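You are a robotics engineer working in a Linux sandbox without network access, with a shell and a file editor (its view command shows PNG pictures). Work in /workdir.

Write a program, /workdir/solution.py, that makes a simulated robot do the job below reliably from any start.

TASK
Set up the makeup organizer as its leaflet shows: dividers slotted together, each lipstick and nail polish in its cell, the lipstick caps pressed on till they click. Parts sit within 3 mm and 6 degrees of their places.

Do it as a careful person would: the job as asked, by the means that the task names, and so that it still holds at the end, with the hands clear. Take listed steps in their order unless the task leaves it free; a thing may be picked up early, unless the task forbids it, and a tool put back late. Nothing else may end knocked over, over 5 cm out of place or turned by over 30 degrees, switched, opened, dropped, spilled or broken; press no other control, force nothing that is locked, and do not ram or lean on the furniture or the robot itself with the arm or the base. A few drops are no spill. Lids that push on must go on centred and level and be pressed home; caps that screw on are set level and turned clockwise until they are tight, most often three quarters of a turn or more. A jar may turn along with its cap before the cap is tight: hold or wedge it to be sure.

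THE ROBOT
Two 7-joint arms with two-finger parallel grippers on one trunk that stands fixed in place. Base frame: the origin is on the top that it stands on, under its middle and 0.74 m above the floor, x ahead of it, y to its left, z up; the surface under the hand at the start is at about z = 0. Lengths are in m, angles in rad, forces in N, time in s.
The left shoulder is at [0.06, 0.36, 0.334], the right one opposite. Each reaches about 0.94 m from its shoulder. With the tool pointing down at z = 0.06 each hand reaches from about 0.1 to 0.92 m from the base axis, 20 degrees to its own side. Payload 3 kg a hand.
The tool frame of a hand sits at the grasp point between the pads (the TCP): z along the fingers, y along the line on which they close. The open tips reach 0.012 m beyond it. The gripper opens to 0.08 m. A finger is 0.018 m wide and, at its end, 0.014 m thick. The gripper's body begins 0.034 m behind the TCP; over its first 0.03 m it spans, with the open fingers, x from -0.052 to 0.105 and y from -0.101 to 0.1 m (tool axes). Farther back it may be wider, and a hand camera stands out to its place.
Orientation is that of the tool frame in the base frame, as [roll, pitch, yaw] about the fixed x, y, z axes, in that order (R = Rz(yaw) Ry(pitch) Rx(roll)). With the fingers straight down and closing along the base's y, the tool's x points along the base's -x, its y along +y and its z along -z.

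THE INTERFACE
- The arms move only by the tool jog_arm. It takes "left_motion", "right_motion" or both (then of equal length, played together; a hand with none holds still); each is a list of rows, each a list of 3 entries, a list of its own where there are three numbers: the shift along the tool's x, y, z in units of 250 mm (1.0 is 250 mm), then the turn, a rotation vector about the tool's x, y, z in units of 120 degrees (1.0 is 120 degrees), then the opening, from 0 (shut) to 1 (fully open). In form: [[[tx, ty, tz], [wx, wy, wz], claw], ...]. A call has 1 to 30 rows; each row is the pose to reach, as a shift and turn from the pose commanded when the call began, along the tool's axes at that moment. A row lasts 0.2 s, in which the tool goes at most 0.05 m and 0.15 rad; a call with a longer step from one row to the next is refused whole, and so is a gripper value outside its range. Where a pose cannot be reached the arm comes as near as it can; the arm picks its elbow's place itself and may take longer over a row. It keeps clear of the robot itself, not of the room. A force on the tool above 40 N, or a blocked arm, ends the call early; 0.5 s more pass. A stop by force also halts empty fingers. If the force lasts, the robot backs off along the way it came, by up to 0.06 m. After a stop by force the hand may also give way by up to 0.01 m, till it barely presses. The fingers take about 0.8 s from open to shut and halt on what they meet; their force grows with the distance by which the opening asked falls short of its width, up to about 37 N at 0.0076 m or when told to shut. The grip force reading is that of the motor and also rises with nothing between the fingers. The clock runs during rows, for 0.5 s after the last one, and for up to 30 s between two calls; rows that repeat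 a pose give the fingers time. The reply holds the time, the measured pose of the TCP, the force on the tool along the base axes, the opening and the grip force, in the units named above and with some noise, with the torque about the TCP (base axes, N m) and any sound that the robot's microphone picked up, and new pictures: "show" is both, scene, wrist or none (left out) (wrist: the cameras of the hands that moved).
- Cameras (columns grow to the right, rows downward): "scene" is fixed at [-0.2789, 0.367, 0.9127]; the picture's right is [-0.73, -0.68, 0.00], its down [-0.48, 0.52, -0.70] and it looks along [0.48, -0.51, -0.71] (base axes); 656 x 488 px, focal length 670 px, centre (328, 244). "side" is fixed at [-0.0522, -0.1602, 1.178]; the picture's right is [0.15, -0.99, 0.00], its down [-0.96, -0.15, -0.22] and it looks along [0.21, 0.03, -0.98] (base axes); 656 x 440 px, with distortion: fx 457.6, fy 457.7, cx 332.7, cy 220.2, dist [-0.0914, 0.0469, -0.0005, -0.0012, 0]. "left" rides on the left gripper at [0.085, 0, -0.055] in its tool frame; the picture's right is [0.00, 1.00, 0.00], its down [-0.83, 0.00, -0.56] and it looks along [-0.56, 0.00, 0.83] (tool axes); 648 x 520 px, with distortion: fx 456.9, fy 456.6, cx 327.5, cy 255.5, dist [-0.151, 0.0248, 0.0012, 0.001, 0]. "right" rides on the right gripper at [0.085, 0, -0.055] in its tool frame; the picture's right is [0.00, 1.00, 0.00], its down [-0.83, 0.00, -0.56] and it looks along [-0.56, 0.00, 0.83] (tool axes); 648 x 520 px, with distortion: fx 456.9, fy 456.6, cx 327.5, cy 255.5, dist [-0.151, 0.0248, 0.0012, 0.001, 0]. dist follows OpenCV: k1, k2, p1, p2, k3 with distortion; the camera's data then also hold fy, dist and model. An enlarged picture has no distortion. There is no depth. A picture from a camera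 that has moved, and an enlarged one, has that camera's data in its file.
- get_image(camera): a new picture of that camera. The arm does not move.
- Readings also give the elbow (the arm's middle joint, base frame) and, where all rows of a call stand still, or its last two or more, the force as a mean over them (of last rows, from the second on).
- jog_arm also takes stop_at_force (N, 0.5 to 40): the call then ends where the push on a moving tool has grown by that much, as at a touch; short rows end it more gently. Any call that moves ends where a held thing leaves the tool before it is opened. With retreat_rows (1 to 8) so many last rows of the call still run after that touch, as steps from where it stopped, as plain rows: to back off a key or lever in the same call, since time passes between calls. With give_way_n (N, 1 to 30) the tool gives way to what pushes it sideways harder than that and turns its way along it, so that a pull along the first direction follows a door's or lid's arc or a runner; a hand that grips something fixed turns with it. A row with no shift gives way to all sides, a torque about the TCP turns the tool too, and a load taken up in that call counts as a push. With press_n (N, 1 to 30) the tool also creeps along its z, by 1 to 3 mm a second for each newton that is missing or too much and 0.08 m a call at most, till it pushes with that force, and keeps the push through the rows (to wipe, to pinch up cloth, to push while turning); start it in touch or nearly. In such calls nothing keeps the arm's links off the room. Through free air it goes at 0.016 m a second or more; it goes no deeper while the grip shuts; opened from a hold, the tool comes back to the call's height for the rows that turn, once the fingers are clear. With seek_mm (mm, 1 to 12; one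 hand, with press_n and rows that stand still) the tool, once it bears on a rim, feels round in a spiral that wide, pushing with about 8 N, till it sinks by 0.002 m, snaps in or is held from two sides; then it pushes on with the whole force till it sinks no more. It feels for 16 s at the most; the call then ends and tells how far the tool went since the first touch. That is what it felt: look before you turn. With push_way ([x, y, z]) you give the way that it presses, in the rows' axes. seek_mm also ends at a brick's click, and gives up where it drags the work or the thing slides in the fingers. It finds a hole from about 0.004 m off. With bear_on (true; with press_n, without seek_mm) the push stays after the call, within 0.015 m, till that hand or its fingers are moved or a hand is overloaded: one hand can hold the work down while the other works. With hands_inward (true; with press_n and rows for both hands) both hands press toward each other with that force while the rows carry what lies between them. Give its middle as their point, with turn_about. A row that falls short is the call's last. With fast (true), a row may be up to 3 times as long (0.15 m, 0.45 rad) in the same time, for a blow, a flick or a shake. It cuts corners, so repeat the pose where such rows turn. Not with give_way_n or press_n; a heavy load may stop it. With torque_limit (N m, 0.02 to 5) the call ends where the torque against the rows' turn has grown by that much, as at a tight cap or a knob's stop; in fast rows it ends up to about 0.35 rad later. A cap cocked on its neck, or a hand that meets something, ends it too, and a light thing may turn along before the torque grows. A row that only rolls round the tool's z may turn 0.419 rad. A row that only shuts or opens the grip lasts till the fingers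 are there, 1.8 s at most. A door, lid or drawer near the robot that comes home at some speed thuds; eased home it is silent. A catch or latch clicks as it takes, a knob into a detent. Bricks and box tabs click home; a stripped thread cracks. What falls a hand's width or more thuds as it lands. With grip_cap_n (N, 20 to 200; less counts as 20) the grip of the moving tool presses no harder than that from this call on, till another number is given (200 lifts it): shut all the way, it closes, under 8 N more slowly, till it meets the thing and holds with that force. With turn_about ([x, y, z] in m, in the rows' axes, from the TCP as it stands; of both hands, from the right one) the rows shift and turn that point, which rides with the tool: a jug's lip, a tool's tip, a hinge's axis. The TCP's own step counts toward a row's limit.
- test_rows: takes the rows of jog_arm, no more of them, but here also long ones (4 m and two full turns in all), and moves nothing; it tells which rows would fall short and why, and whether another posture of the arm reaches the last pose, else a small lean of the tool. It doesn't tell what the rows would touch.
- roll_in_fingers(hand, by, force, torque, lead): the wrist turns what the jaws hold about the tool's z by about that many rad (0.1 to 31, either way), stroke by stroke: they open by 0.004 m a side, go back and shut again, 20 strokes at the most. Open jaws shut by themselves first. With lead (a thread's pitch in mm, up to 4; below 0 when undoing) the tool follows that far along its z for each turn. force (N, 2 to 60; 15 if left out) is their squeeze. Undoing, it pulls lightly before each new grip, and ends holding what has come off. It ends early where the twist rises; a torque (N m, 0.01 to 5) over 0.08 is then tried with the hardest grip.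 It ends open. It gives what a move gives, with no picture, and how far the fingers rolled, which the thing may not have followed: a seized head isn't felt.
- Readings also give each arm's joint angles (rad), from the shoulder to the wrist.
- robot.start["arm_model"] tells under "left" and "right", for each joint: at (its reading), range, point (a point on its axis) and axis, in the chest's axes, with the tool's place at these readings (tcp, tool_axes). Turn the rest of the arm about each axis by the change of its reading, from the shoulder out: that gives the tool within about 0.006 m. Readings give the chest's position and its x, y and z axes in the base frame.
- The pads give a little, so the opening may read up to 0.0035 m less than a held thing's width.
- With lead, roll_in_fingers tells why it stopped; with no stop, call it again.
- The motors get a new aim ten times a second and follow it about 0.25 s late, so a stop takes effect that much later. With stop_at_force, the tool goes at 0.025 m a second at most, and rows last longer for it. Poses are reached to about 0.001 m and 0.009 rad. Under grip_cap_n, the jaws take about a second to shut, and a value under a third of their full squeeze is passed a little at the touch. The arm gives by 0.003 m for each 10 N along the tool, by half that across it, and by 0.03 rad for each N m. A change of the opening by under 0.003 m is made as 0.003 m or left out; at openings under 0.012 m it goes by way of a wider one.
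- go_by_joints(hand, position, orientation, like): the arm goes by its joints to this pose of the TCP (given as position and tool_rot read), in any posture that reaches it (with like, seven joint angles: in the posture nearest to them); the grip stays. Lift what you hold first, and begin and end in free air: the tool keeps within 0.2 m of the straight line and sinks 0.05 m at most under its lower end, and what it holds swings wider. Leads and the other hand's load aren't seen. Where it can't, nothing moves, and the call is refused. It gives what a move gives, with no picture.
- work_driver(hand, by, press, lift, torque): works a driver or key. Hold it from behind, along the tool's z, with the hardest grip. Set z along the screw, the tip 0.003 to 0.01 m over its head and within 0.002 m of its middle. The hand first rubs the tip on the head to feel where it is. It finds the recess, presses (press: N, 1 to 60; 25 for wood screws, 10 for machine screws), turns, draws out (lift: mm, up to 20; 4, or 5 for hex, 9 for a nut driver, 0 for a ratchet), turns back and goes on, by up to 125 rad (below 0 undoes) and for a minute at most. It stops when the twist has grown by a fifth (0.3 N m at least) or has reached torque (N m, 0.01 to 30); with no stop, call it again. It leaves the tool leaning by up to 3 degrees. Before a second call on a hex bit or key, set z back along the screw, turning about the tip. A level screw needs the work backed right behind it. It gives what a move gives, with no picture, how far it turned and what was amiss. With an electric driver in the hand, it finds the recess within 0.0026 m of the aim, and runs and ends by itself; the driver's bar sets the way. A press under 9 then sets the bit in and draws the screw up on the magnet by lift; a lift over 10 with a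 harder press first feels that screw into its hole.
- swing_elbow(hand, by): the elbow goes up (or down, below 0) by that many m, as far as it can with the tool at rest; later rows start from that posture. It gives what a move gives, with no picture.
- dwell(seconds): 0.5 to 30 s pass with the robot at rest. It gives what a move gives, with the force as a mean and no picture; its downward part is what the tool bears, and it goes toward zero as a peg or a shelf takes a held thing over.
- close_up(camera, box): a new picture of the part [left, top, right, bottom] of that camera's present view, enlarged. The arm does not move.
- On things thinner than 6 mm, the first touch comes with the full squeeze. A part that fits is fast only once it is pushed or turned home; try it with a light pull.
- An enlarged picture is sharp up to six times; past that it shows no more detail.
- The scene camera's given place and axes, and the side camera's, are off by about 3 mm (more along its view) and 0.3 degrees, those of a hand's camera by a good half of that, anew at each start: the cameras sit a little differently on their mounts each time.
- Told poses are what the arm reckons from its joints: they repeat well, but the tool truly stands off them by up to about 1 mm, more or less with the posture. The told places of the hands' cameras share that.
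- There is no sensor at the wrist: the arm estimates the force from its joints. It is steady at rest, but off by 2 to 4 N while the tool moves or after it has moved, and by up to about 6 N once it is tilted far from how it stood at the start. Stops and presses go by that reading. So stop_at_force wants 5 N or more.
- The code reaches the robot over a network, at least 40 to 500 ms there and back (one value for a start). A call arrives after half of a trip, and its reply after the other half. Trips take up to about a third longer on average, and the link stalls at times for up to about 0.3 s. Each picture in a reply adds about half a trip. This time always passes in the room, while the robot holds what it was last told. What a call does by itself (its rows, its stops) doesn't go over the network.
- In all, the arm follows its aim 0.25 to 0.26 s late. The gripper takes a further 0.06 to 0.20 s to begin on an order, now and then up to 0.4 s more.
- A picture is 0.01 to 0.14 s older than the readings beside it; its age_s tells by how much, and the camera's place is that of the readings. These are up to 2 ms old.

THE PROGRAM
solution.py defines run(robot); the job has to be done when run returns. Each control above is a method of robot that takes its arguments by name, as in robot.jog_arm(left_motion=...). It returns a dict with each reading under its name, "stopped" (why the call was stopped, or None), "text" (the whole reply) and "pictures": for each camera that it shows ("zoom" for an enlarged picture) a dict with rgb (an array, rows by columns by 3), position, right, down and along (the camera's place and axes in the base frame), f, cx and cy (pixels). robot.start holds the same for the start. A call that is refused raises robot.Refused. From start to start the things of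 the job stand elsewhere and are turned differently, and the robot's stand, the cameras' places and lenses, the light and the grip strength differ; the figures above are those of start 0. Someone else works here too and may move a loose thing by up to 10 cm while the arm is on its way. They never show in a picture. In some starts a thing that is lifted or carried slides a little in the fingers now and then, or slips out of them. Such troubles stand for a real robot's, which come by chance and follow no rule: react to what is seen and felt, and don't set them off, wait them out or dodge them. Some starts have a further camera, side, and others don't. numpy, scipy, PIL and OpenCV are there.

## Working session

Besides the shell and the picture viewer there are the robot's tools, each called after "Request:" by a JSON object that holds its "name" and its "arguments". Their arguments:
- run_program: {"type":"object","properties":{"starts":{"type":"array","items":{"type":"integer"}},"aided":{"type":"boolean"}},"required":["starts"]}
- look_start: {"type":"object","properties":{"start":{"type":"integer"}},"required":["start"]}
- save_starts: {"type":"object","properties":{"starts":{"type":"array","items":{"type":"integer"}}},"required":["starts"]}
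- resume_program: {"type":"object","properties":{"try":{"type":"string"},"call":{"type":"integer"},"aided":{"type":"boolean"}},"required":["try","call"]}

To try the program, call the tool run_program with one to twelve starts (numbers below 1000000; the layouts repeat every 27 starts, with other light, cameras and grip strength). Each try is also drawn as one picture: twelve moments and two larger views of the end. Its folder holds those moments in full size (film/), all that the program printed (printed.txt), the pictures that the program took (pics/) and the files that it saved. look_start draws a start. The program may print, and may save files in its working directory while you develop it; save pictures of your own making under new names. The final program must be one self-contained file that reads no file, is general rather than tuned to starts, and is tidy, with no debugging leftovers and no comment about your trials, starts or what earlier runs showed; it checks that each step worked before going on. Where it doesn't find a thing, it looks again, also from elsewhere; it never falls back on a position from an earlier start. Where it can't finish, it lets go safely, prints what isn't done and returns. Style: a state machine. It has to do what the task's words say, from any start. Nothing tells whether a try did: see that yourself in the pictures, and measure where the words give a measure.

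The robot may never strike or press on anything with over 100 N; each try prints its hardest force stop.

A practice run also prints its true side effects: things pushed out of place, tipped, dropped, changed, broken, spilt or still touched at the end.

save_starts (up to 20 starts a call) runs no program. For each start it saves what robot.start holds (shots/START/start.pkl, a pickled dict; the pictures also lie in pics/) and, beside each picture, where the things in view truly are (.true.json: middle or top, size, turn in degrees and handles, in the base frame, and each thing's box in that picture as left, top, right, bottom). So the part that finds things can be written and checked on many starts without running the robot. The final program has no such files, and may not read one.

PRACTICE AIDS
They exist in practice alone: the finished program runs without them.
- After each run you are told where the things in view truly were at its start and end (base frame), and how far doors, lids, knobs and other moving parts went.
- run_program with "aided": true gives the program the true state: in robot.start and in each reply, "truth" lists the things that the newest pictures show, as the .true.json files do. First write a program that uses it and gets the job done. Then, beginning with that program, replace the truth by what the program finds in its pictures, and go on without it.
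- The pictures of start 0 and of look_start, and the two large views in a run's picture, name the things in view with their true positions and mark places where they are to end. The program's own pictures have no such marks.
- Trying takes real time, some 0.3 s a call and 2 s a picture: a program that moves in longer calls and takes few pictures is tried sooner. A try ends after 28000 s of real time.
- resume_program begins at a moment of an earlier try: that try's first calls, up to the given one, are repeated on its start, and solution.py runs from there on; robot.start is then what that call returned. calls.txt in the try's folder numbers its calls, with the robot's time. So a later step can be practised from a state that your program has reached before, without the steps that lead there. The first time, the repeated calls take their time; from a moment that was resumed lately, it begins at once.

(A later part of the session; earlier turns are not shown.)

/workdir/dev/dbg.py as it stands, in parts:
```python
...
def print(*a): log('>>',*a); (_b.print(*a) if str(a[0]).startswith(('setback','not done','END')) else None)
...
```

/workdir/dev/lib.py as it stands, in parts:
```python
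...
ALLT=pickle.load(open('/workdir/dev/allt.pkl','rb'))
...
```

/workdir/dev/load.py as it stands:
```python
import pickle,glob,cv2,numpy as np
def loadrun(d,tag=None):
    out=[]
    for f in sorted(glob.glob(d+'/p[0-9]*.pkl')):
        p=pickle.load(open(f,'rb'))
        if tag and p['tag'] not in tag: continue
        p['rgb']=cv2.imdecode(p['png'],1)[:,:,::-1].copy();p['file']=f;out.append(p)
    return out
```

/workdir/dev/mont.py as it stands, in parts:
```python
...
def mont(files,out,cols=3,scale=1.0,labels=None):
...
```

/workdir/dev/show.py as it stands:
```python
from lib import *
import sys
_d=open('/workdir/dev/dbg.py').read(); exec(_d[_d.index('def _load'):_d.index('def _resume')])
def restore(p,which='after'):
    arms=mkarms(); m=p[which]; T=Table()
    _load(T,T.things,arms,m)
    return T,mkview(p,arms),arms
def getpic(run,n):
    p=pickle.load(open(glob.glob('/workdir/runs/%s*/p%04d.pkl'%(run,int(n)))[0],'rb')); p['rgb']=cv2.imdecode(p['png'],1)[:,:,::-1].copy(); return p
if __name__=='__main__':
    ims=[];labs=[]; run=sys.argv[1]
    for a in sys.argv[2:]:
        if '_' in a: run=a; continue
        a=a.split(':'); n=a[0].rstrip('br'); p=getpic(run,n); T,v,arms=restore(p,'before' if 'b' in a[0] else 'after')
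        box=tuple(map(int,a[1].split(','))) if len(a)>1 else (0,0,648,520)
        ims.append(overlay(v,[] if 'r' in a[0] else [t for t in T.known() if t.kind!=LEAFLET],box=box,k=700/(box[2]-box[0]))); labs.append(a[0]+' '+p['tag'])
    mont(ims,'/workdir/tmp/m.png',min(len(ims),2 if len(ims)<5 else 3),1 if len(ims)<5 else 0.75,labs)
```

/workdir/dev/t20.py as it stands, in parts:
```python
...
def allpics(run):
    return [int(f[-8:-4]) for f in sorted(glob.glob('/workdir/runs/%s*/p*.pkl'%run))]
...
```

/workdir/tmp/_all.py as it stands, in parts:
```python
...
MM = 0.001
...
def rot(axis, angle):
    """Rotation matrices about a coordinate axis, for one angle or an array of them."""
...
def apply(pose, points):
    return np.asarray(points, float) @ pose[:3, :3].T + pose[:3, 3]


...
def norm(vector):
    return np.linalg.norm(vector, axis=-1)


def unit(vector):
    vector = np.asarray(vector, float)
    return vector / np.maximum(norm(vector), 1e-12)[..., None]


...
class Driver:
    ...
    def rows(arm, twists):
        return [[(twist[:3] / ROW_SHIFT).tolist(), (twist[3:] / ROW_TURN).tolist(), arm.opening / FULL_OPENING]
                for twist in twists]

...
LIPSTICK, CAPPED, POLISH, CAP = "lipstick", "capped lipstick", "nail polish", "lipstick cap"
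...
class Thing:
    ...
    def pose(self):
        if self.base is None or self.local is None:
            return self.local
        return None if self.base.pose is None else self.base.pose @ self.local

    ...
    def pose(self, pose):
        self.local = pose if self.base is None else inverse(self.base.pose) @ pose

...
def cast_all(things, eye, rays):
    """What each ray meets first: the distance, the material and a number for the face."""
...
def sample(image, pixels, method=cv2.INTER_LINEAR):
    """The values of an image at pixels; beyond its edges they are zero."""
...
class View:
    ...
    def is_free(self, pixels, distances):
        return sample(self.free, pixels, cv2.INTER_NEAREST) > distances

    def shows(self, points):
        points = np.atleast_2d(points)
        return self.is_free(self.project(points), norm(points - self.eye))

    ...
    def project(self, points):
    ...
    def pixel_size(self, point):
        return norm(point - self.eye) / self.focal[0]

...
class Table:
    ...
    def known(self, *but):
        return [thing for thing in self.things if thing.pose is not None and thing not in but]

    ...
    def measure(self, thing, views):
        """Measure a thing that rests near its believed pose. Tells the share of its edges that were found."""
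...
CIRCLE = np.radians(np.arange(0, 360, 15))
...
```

View /workdir/tmp/m.png

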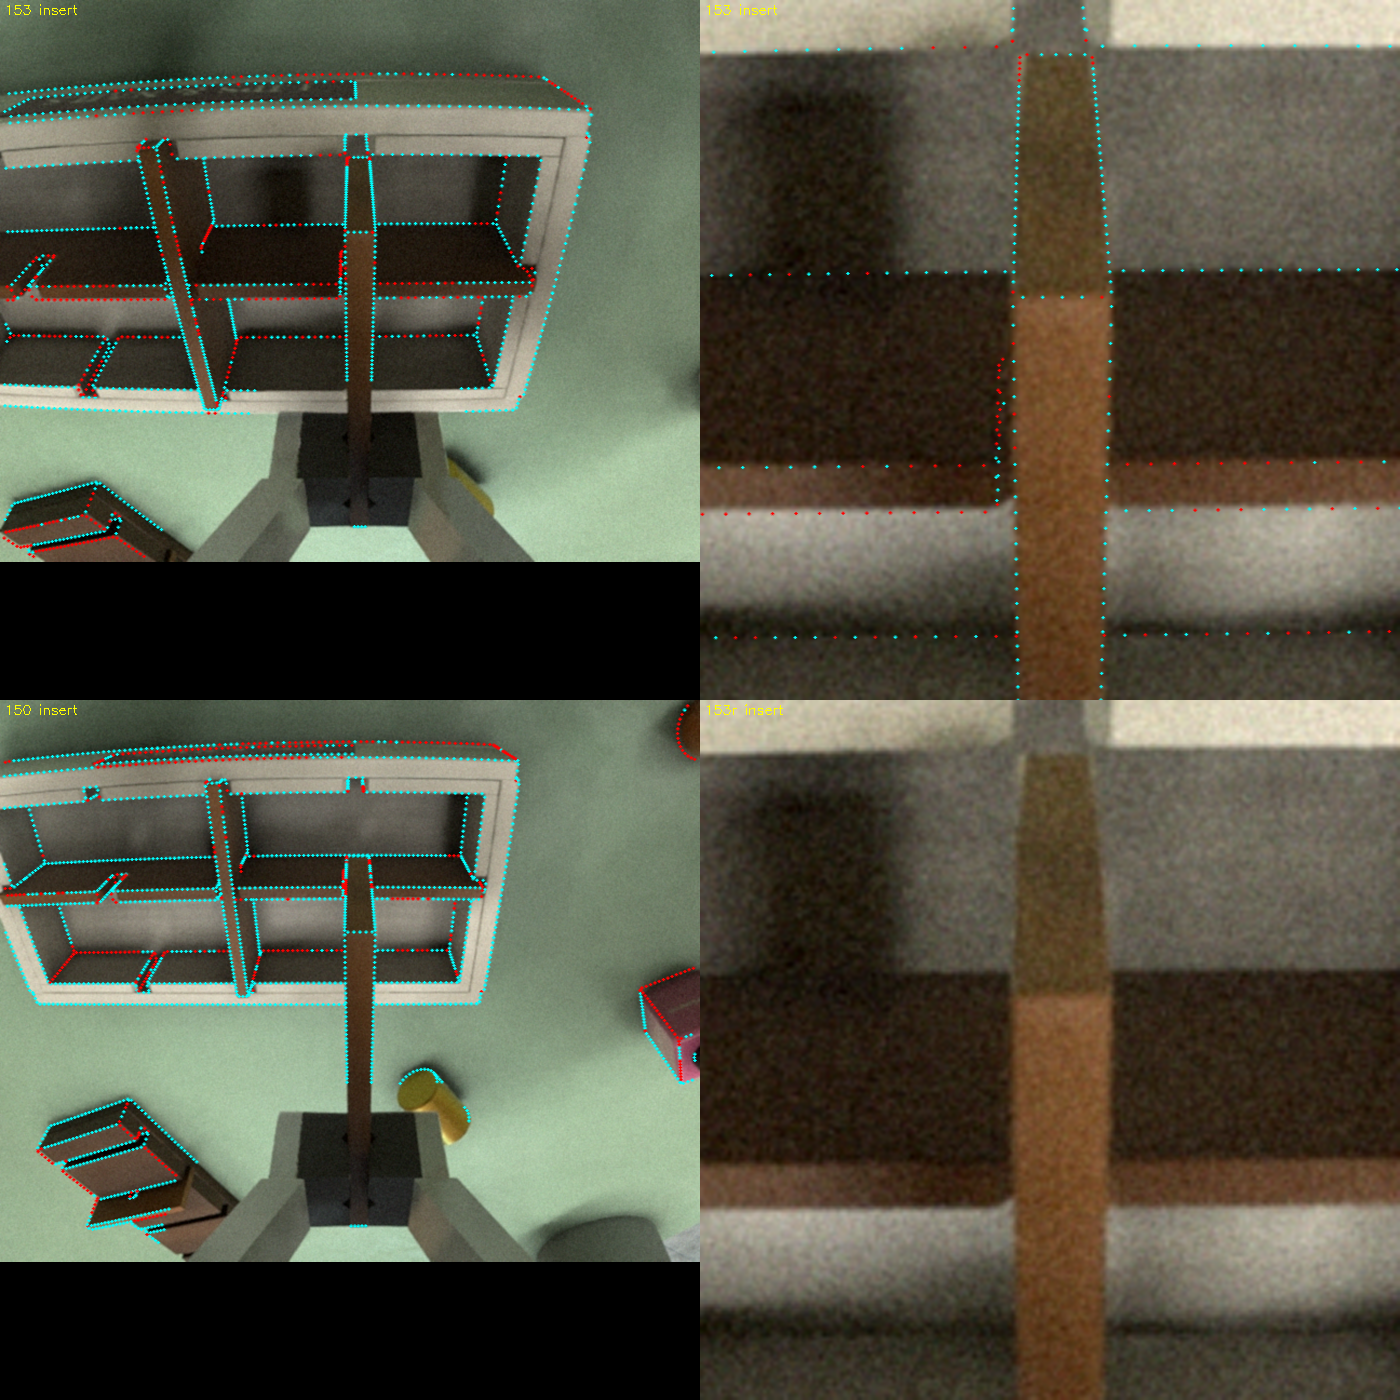

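```bash
cd /workdir/dev; ./sm "014_start[89]" 3500; grep -h REFUSED /workdir/runs/014*/log.txt | cut -c1-300 | sort | uniq -c
```

```text
== 014_start8: go_by_joints missed L[-0.217  0.017  1.487  2.426 -0.316  0.431 -0.187] [-0.472 -0.02   0.475  0.003  0.044 -0.009 -0.029] None; #84 long L0|in -1.3; #110 short L0|in -0.4; #136 short L0|go_by_joints missed L[ 0.952  0.008 -0.013  2.724 -0.003  0.412  0.998] [-0.322  0.001  0.32  -0.001 -0.009  0.     0.009] None|go_by_joints missed L[ 0.952  0.008 -0.013  2.724 -0.003  0.412  0.998] [-0.322  0.001  0.32  -0.001 -0.007  0.     0.007] None|go_by_joints missed L[ 0.952  0.008 -0.013  2.724 -0.003  0.412  0.998] [-0.322  0.001  0.32  -0.001 -0.007  0.     0.007] None|!!left arm found no way; #140 short R0|in 0.3; #170 short R0|in -0.2; #196 short R0|in 0.2; #223 short R0|in -0.1; #250 red lip L25|in -0.4; #284 pink lip R0|in 0.9; #313 orange lip L38|in 0.0; #345 purple lip L0|in -0.3; #371 lip cap R0|SET_DOWN #389 [824s] lip cap R0; #396 lip cap R38|in 10.0; #423 red lip R0|!!fingers did not close on the red lip; #436 red lip R0|!!fingers did not close on the red lip|pr 0.7 True; #457 lip cap L12|held lip cap s=0.90 [-0.7 -0.0 0.2](-0.01 1.53 0.09) [0.5 -0.5 0.2] 89/90 SLIP|SET_DOWN #477 [1076s] lip cap L11; #484 lip cap R46|REFUSED go_by_joints it found no way there; nothing moved|go_by_joints missed R[ 0.842  0.588  0.383  1.732  1.509  0.443 -0.516] [ 0.003  0.248  0.181 -0.156  0.8   -0.534  0.837] None|REFUSED go_by_joints it found no way there; nothing moved|go_by_joints missed R[ 0.842  0.588  0.383  1.732  1.509  0.443 -0.516] [ 0.003  0.248  0.181 -0.156  0.8   -0.534  0.837] None|REFUSED go_by_joints it found no way there; nothing moved|go_by_joints missed R[ 0.842  0.588  0.383  1.732  1.509  0.443 -0.516] [ 0.003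  0.248  0.181 -0.156  0.8   -0.534  0.837] None|!!right arm found no way|REFUSED go_by_joints it found no way there; nothing moved|go_by_joints missed R[ 0.647  0.564  0.643  1.727  1.446  0.314 -0.491] [ 0.016  0.232  0.195 -0.161  0.792 -0.6    0.807] None|REFUSED go_by_joints it found no way there; nothing moved|go_by_joints missed R[ 0.647  0.564  0.643  1.727  1.446  0.314 -0.491] [ 0.016  0.232  0.195 -0.161  0.792 -0.6    0.807] None|REFUSED go_by_joints it found no way there; nothing moved|go_by_joints missed R[ 0.647  0.564  0.643  1.727  1.446  0.314 -0.491] [ 0.016  0.232  0.195 -0.161  0.792 -0.6    0.807] None|!!right arm found no way|REFUSED go_by_joints it found no way there; nothing moved|go_by_joints missed R[ 0.777  0.568  0.487  1.721  1.508  0.318 -0.503] [-0.114  0.228  0.351 -0.155  0.73  -0.604  0.819] None|REFUSED go_by_joints it found no way there; nothing moved|go_by_joints missed R[ 0.777  0.568  0.487  1.721  1.508  0.318 -0.503] [-0.114  0.228  0.351 -0.155  0.73  -0.604  0.819] None|REFUSED go_by_joints it found no way there; nothing moved|go_by_joints missed R[ 0.777  0.568  0.487  1.721  1.508  0.318 -0.503] [-0.114  0.228  0.351 -0.155  0.73  -0.604  0.819] None|!!right arm found no way|END stopped by dev hook|END t=1138 real=1260 setbacks=6|
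== 014_start9: |#82 long R0|in -0.7; #116 short L0|in -0.2; #147 short L0|in -0.2; #173 short L0|in -0.3; #201 short R0|in -1.3; #233 red lip R25|in -0.4; #261 pink lip L0|in 1.2; #290 orange lip R12|in 0.0; #318 purple lip R46|in 0.4; #344 lip cap R46|in 30.1|!!lip cap did not go in|in 30.2|!!lip cap did not go in|in 29.6|!!lip cap did not go in|SET_DOWN #393 [810s] lip cap R46; #400 lip cap L38|in 29.5|!!lip cap did not go in|LOST red lip|!!red lip is not where it was|END crash AP_SEAT)), seat[:3, :3])|END t=892 real=975 setbacks=5|
      9   REFUSED go_by_joints it found no way there; nothing moved
```

```bash
cd /workdir/dev; awk '/^INSERT #18[0-9]/,/^APPROACH #196/' /workdir/runs/014_start8/log.txt | grep -v "picture$" | sed 's/the force on the tool changed.*got//' | cut -c1-170 | tail -22; awk '/^INSERT #41[0-9]/,/^APPROACH #436/' /workdir/runs/014_start8/log.txt | grep -v "picture$\|jog" | cut -c1-170;  awk '/^APPROACH #173/,/^APPROACH #201/' /workdir/runs/014_start9/log.txt | grep -v "picture$\|jog" | cut -c1-170 | tail
```

```text
INSERT #183 [361s] short divider right tilt 0
      held short divider s=0.82 [-0.3 0.4 -0.1](0.03 -0.62 0.09) vs truth [0.2 -0.6 -0.7] tilt 1/0
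      fit tray s=0.74 d[0.3 -0.4 0.1](0.1) vs truth [-0.3 -0.5 -0.7] tilt 0/0
    #185 363.0 jog r p[259.7 70.2 123.5] F[0.5, 0.1, 1.2] gap 3.3/27 
    #186 367.4 jog r p[259.9 70.0 72.1] F[0.2, -0.5, 0.4] gap 3.3/28 
      held short divider s=0.79 [-0.4 0.5 -0.1](0.04 -0.65 -0.02) vs truth [-0.8 -0.6 -1.1] tilt 0/1
      fit tray s=0.71 d[-0.0 -0.1 0.1](-0.1) vs truth [-0.3 -0.7 -0.6] tilt 0/0
    #188 369.9 jog r p[261.9 69.6 74.1] F[-1.0, -0.3, 1.5] gap 3.3/26 
    #189 373.2 jog r p[262.1 70.4 62.0] F[-0.4, -0.7, 0.6] gap 3.3/27 
    #190 374.6 jog r p[264.0 70.1 62.1] F[-3.3, -0.5, 0.5] gap 3.3/27 
    #191 376.8 jog r p[261.7 70.2 56.7] F[1.5, 0.9, 1.0] gap 3.3/27 
    #192 382.1 jog r p[261.6 70.5 38.1] F[-0.7, -2.2, 2.7] gap 3.3/27 stopped in row 21 (right hand): 
>> inserted short divider left -0.2
    #193 383.7 jog r p[261.5 69.4 38.1] F[-1.1, -1.3, 1.7] gap 11.4/0 
    #194 386.5 jog r p[261.6 69.8 68.0] F[-0.1, -0.5, -0.7] gap 11.4/0 
    #195 388.1 jog r p[262.0 69.7 123.9] F[0.7, -0.3, 0.3] gap 11.4/0 
CHECK #195 [388s] 
      fit tray s=0.73 d[1.2 0.5 0.2](-0.9) vs truth [-0.0 -0.1 -0.4] tilt 0/0
      fit short divider s=0.75 d[1.0 4.2 0.2](0.7) vs truth [2.8 4.6 0.4] tilt 0/0
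CHOOSE #196 [388s] 
APPROACH #196 [388s] short divider right tilt 0
INSERT #413 [876s] lipstick cap right tilt 52
      held lipstick cap s=0.88 [0.1 0.1 -0.2](0.02 -0.50 -0.07) vs truth [0.4 -0.8 -0.9] tilt 1/1
      fit tray s=0.85 d[0.2 -1.7 0.4](-0.8) vs truth [0.7 -2.2 -0.5] tilt 0/0
      fit red lipstick s=0.98 d[-0.2 0.6 -0.3](-0.0) vs truth [1.4 -0.5 -0.8] tilt 0/0
      held lipstick cap s=0.85 [0.1 0.1 -0.2](0.03 -0.68 -0.08) vs truth [-0.3 -0.7 0.6] tilt 0/0
      fit tray s=0.58 d[-0.5 1.2 -0.0](0.4) vs truth [0.1 -0.9 -0.6] tilt 0/0
      fit red lipstick s=0.69 d[-0.5 -1.4 -0.4](0.0) vs truth [-0.1 -0.9 -1.3] tilt 0/0
>> inserted lipstick cap left 10.0
CHECK #422 [896s] 
      fit tray s=0.85 d[0.4 -1.3 0.0](-0.3) vs truth [0.5 -2.2 -0.5] tilt 0/0
      fit lipstick cap s=0.92 d[-2.0 -0.5 0.8](0.0) vs truth [-1.0 -2.9 -1.4] tilt 0/0
CHOOSE #423 [896s] 
APPROACH #423 [896s] red lipstick right tilt 0
      fit tray s=0.64 d[-0.9 2.3 -0.1](0.3) vs truth [-0.4 0.1 -0.6] tilt 0/0
      fit red lipstick s=0.53 d[2.1 0.6 0.4](0.0) vs truth [1.4 0.7 -1.0] tilt 0/0
      fit tray s=0.65 d[-0.0 0.0 0.0](-0.0) vs truth [-0.5 0.1 -0.6] tilt 0/0
      fit tray s=0.67 d[0.3 -0.1 0.0](0.1) vs truth [-0.1 -0.0 -0.6] tilt 0/0
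      fit red lipstick s=0.73 d[-3.5 -2.8 -0.2](0.0) vs truth [-1.8 -2.2 -1.1] tilt 0/0
TAKE #431 [938s] 
>> setback: the fingers did not close on the red lipstick
RECOVER #434 [945s] 
CHOOSE #436 [950s] 
APPROACH #436 [950s] red lipstick right tilt 0
      held short divider s=0.81 [-0.9 -0.0 0.2](0.03 -0.53 -0.09) vs truth [-0.4 -0.2 0.0] tilt 0/0
      fit tray s=0.69 d[0.0 -0.4 -0.3](0.2) vs truth [0.4 -0.8 -1.0] tilt 0/0
      held short divider s=0.81 [-0.9 0.0 0.0](-0.00 -0.53 -0.12) vs truth [-0.4 0.0 -1.0] tilt 0/1
      fit tray s=0.62 d[0.1 0.6 0.3](-0.1) vs truth [0.4 -0.2 -0.8] tilt 0/0
>> inserted short divider left -0.3
CHECK #200 [400s] 
      fit tray s=0.69 d[0.7 -0.8 0.1](0.7) vs truth [0.2 -0.0 -0.7] tilt 0/0
      fit short divider s=0.72 d[0.0 0.2 0.6](-0.5) vs truth [0.8 -0.8 0.4] tilt 0/0
CHOOSE #201 [400s] 
APPROACH #201 [400s] short divider right tilt 0
```

```bash
cd /workdir/dev; awk '/^APPROACH #484/,0' /workdir/runs/014_start8/log.txt | grep -v "picture$" | sed 's/the force on the tool changed.*got//' | cut -c1-190 | head -32; tail -12 /workdir/runs/014_start8/calls.txt | cut -c1-250; python3 -c "
import pickle;s=pickle.load(open('/workdir/shots/0/start.pkl','rb'));print(s['arm_model']['right']['range'])"
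```

```text
APPROACH #484 [1092s] lipstick cap right tilt 46
    #485 1095.7 jog r p[375.3 -684.9 349.7] F[-1.0, -0.9, 2.3] gap 41.8/0 
      fit lipstick cap s=0.90 d[0.6 1.4 0.2](-0.3) vs truth [1.1 0.5 -0.1] tilt 90/89
    #495 1115.4 jog r p[272.5 315.4 101.5] F[-0.4, -1.2, 1.0] gap 41.8/0 
    #496 1119.6 jog r p[272.4 315.5 52.3] F[-0.2, -1.4, 3.6] gap 41.8/0 
      fit lipstick cap s=0.84 d[-0.4 -0.9 -0.1](-0.0) vs truth [0.7 -0.4 -0.3] tilt 90/89
    #498 1121.3 jog r p[271.9 314.9 52.6] F[-0.2, -1.1, 3.6] gap 41.8/0 
TAKE #498 [1121s] 
    #499 1124.5 jog r p[271.9 314.6 17.0] F[-0.8, -1.1, 3.3] gap 41.8/0 
    #500 1126.1 jog r p[272.0 314.6 17.2] F[-0.7, -1.0, 3.3] gap 22.9/27 
    #501 1129.2 jog r p[271.6 314.1 47.5] F[-0.2, -2.1, 2.1] gap 22.9/27 
    #502 1130.8 jog r p[272.3 314.0 102.3] F[0.7, -0.7, 1.7] gap 22.9/27 
CARRY #502 [1131s] 
      held lipstick cap s=0.86 [0.0 0.3 0.5](-0.02 -0.70 0.01) vs truth [0.6 0.2 -0.6] tilt 89/89
  REFUSED go_by_joints it found no way there; nothing moved
      go_by_joints missed right [ 0.842  0.588  0.383  1.732  1.509  0.443 -0.516] [ 0.003  0.248  0.181 -0.156  0.8   -0.534  0.837] None
  REFUSED go_by_joints it found no way there; nothing moved
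      go_by_joints missed right [ 0.842  0.588  0.383  1.732  1.509  0.443 -0.516] [ 0.003  0.248  0.181 -0.156  0.8   -0.534  0.837] None
  REFUSED go_by_joints it found no way there; nothing moved
      go_by_joints missed right [ 0.842  0.588  0.383  1.732  1.509  0.443 -0.516] [ 0.003  0.248  0.181 -0.156  0.8   -0.534  0.837] None
>> setback: the right arm found no way
RECOVER #503 [1131s] 
    #504 1135.8 jog r p[271.8 314.0 132.1] F[0.6, -0.2, 0.4] gap 22.9/28 
    #505 1137.5 jog r p[272.1 314.0 187.3] F[0.2, -1.5, 2.1] gap 22.9/27 
CARRY #505 [1138s] 
      held lipstick cap s=0.86 [0.1 0.3 0.4](-0.02 -0.72 0.02) vs truth [0.4 0.2 -0.5] tilt 89/89
  REFUSED go_by_joints it found no way there; nothing moved
      go_by_joints missed right [ 0.647  0.564  0.643  1.727  1.446  0.314 -0.491] [ 0.016  0.232  0.195 -0.161  0.792 -0.6    0.807] None
  REFUSED go_by_joints it found no way there; nothing moved
      go_by_joints missed right [ 0.647  0.564  0.643  1.727  1.446  0.314 -0.491] [ 0.016  0.232  0.195 -0.161  0.792 -0.6    0.807] None
  REFUSED go_by_joints it found no way there; nothing moved
      go_by_joints missed right [ 0.647  0.564  0.643  1.727  1.446  0.314 -0.491] [ 0.016  0.232  0.195 -0.161  0.792 -0.6    0.807] None
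496 1119.6 s jog_arm
497 1120.0 s get_image
498 1121.3 s jog_arm
499 1124.5 s jog_arm
500 1126.1 s jog_arm
501 1129.2 s jog_arm
502 1130.8 s jog_arm
503 1131.1 s get_image
504 1135.8 s jog_arm
505 1137.5 s jog_arm
506 1137.7 s get_image
507 1140.0 s get_image
[[-2.86234, 2.86234], [-1.72788, 1.72788], [-2.86234, 2.86234], [0.10472, 3.03687], [-2.86234, 2.86234], [-0.57596, 3.12414], [-3.64774, 2.07694]]
```

```bash
cd /workdir/dev; ls /workdir/shots | tr '\n' ' '; ls /workdir/shots/3/pics; python3 - <<'E'
from lib import *
print(type(ALLT), len(ALLT)); k=list(ALLT)[0]; 
for t in ALLT[k][:3]: print(t)
for k in ALLT:
    T=ALLT[k]; d=[t for t in T if 'divider' in t['name']]
    print(k,[(t['name'][0],round(t['yaw'])) for t in d],end='; ')
E
```

```text
0 1 10 11 12 13 14 15 16 17 18 19 2 20 21 22 23 24 25 26 3 4 5 6 7 8 9 000_left.json
000_left.png
000_left.true.json
000_right.json
000_right.png
000_right.true.json
000_scene.json
000_scene.png
000_scene.true.json
000_side.json
000_side.png
000_side.true.json
<class 'dict'> 27
{'name': 'makeup organizer', 'centre': [0.223, -0.211, 0.017], 'size': [0.176, 0.088, 0.033], 'yaw': 176.0, 'tilt': 0, 'foot_top_z': [0.0, 0.033]}
{'name': 'long divider', 'centre': [0.37, 0.174, 0.022], 'size': [0.163, 0.004, 0.028], 'yaw': -90.0, 'tilt': 0, 'foot_top_z': [0.008, 0.036]}
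{'name': 'short divider', 'centre': [0.33, 0.174, 0.022], 'size': [0.075, 0.004, 0.028], 'yaw': -90.0, 'tilt': 0, 'foot_top_z': [0.008, 0.036]}
0 [('l', -90), ('s', -90), ('s', -90), ('s', -90)]; 1 [('l', -127), ('s', -127), ('s', -127), ('s', -127)]; 2 [('l', -118), ('s', -118), ('s', -118), ('s', -118)]; 3 [('l', -118), ('s', -118), ('s', -118), ('s', -118)]; 4 [('l', -115), ('s', -115), ('s', -115), ('s', -115)]; 5 [('l', -109), ('s', -109), ('s', -109), ('s', -109)]; 6 [('l', -91), ('s', -91), ('s', -91), ('s', -91)]; 7 [('l', -113), ('s', -113), ('s', -113), ('s', -113)]; 8 [('l', -82), ('s', -82), ('s', -82), ('s', -82)]; 9 [('l', -60), ('s', -60), ('s', -60), ('s', -60)]; 10 [('l', -113), ('s', -113), ('s', -113), ('s', -113)]; 11 [('l', -96), ('s', -96), ('s', -96), ('s', -96)]; 12 [('l', -94), ('s', -94), ('s', -94), ('s', -94)]; 13 [('l', -68), ('s', -68), ('s', -68), ('s', -68)]; 14 [('l', -116), ('s', -116), ('s', -116), ('s', -116)]; 15 [('l', -73), ('s', -73), ('s', -73), ('s', -73)]; 16 [('l', -87), ('s', -87), ('s', -87), ('s', -87)]; 17 [('l', -114), ('s', -114), ('s', -114), ('s', -114)]; 18 [('l', -72), ('s', -72), ('s', -72), ('s', -72)]; 19 [('l', -94), ('s', -94), ('s', -94), ('s', -94)]; 20 [('l', -95), ('s', -95), ('s', -95), ('s', -95)]; 21 [('l', -75), ('s', -75), ('s', -75), ('s', -75)]; 22 [('l', -104), ('s', -104), ('s', -104), ('s', -104)]; 23 [('l', -85), ('s', -85), ('s', -85), ('s', -85)]; 24 [('l', -102), ('s', -102), ('s', -102), ('s', -102)]; 25 [('l', -85), ('s', -85), ('s', -85), ('s', -85)]; 26 [('l', -99), ('s', -99), ('s', -99), ('s', -99)]; 
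```

```bash
cd /workdir/dev; cat > t23.py <<'E'
from t20 import *
ims=[];labs=[]
for d in sorted(sum([glob.glob('/workdir/runs/%s*'%r) for r in sys.argv[1:]],[])):
    run=os.path.basename(d); ns=[n for n in allpics(run)][:7]
    T=restore(getpic(run,ns[-1]))[0]; L=T.leaflet.pose
    ys,zs=np.meshgrid(np.linspace(0.211,-0.211,600),np.linspace(0.297,0,420))
    P=apply(L,np.stack([0*ys,ys,zs],-1)); out=np.zeros((420,600,3),np.uint8); best=np.full((420,600),9.)
    for n in ns[:6]:
        p=getpic(run,n); v=restore(p)[1]; px=v.project(P); ok=v.is_free(px,norm(P-v.eye)); c=norm(px-v.centre)/100
        ok&=c<best; best[ok]=c[ok]; out[ok]=sample(p['rgb'][:,:,::-1].copy(),px)[ok]
    ims.append(out);labs.append(run)
mont(ims,'/workdir/tmp/m.png',3,0.8,labs)
E
python3 t23.py 014
```

```text
(no output)
```

View /workdir/tmp/m.png

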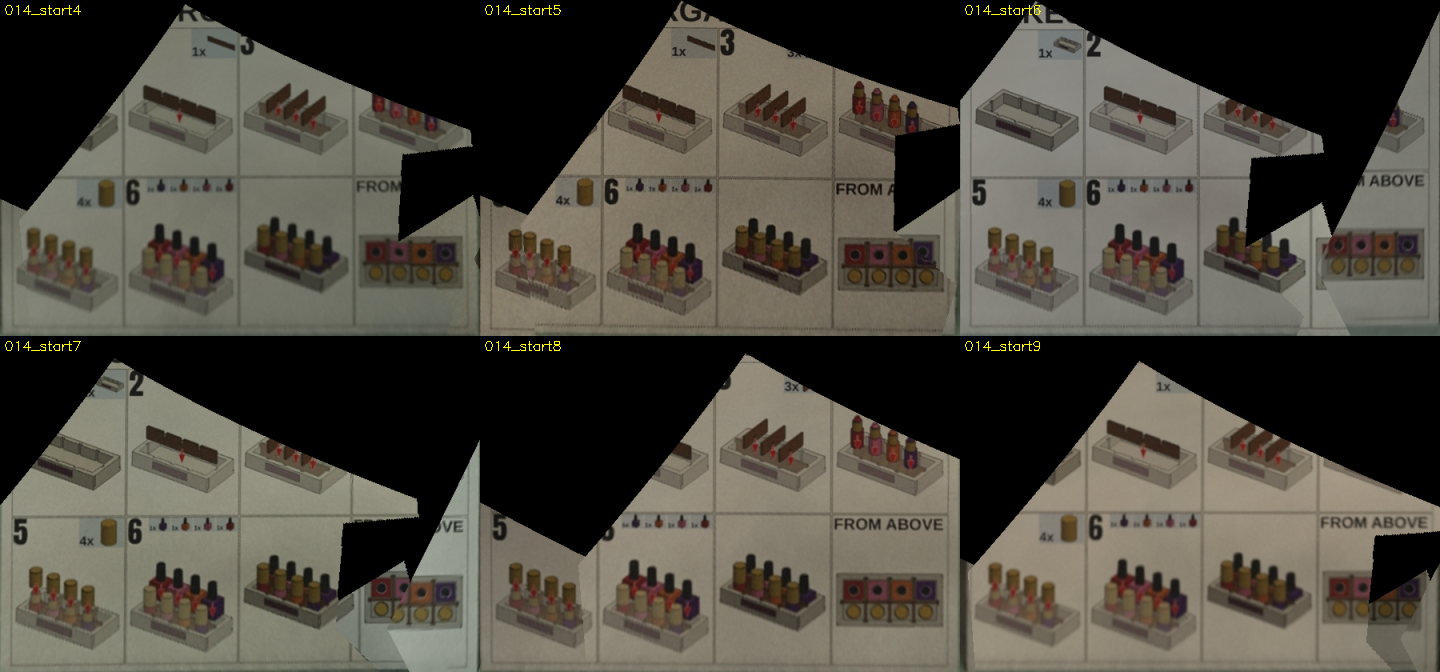

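```bash
cd /workdir/dev; cat > t24.py <<'E'
from t20 import *
ims=[];labs=[];rows=[]
for d in sorted(glob.glob('/workdir/runs/014*')):
    run=os.path.basename(d); cnt=0
    for n in allpics(run)[6::2]:
        p=getpic(run,n); T,v,arms=restore(p)
        for c in T.known():
            if c.kind!=CAP or c.base is not None or c.stands: continue
            to=unit(v.eye-c.middle); cos=to@c.pose[:3,Z]; dist=norm(v.eye-c.middle)
            if abs(cos)<0.45 or dist>0.27 or not v.shows(apply(c.pose,c.shape.skin)).all(): continue
            s=T.measure(c,[v])
            if s<0.5 or cnt>=9: continue
            z=0.034 if cos>0 else 0
            circ=rot(Z,CIRCLE)[...,X]
            pts=lambda rs: apply(c.pose,np.concatenate([circ*r*MM+(0,0,z) for r in rs]))
            if (cast_all(T.known(c),v.eye,unit(pts([10])-v.eye))[0]<dist-0.02).any(): continue
            g=v.tones[...,0]**2
            disc=sample(g,v.project(pts([2,4,6,7.5]))); ring=sample(g,v.project(pts([10.3])))
            px=v.project(c.middle).round().astype(int); r=int(0.03/v.pixel_size(c.middle))
            im=np.pad(p['rgb'][:,:,::-1],((r,r),(r,r),(0,0)))[px[1]:px[1]+2*r,px[0]:px[0]+2*r]
            rows.append((np.median(disc)/np.median(ring),np.percentile(disc,20)/np.median(ring),cv2.resize(im,(150,150)),cos)); cnt+=1
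rows.sort(key=lambda r:r[0])
mont([r[2] for r in rows],'/workdir/tmp/m.png',9,1,['%.2f %.2f %s'%(r[0],r[1],'c' if r[3]>0 else 'o') for r in rows])
E
time python3 t24.py
```

```text
real	0m9.944s
user	0m9.913s
sys	0m0.126s
```

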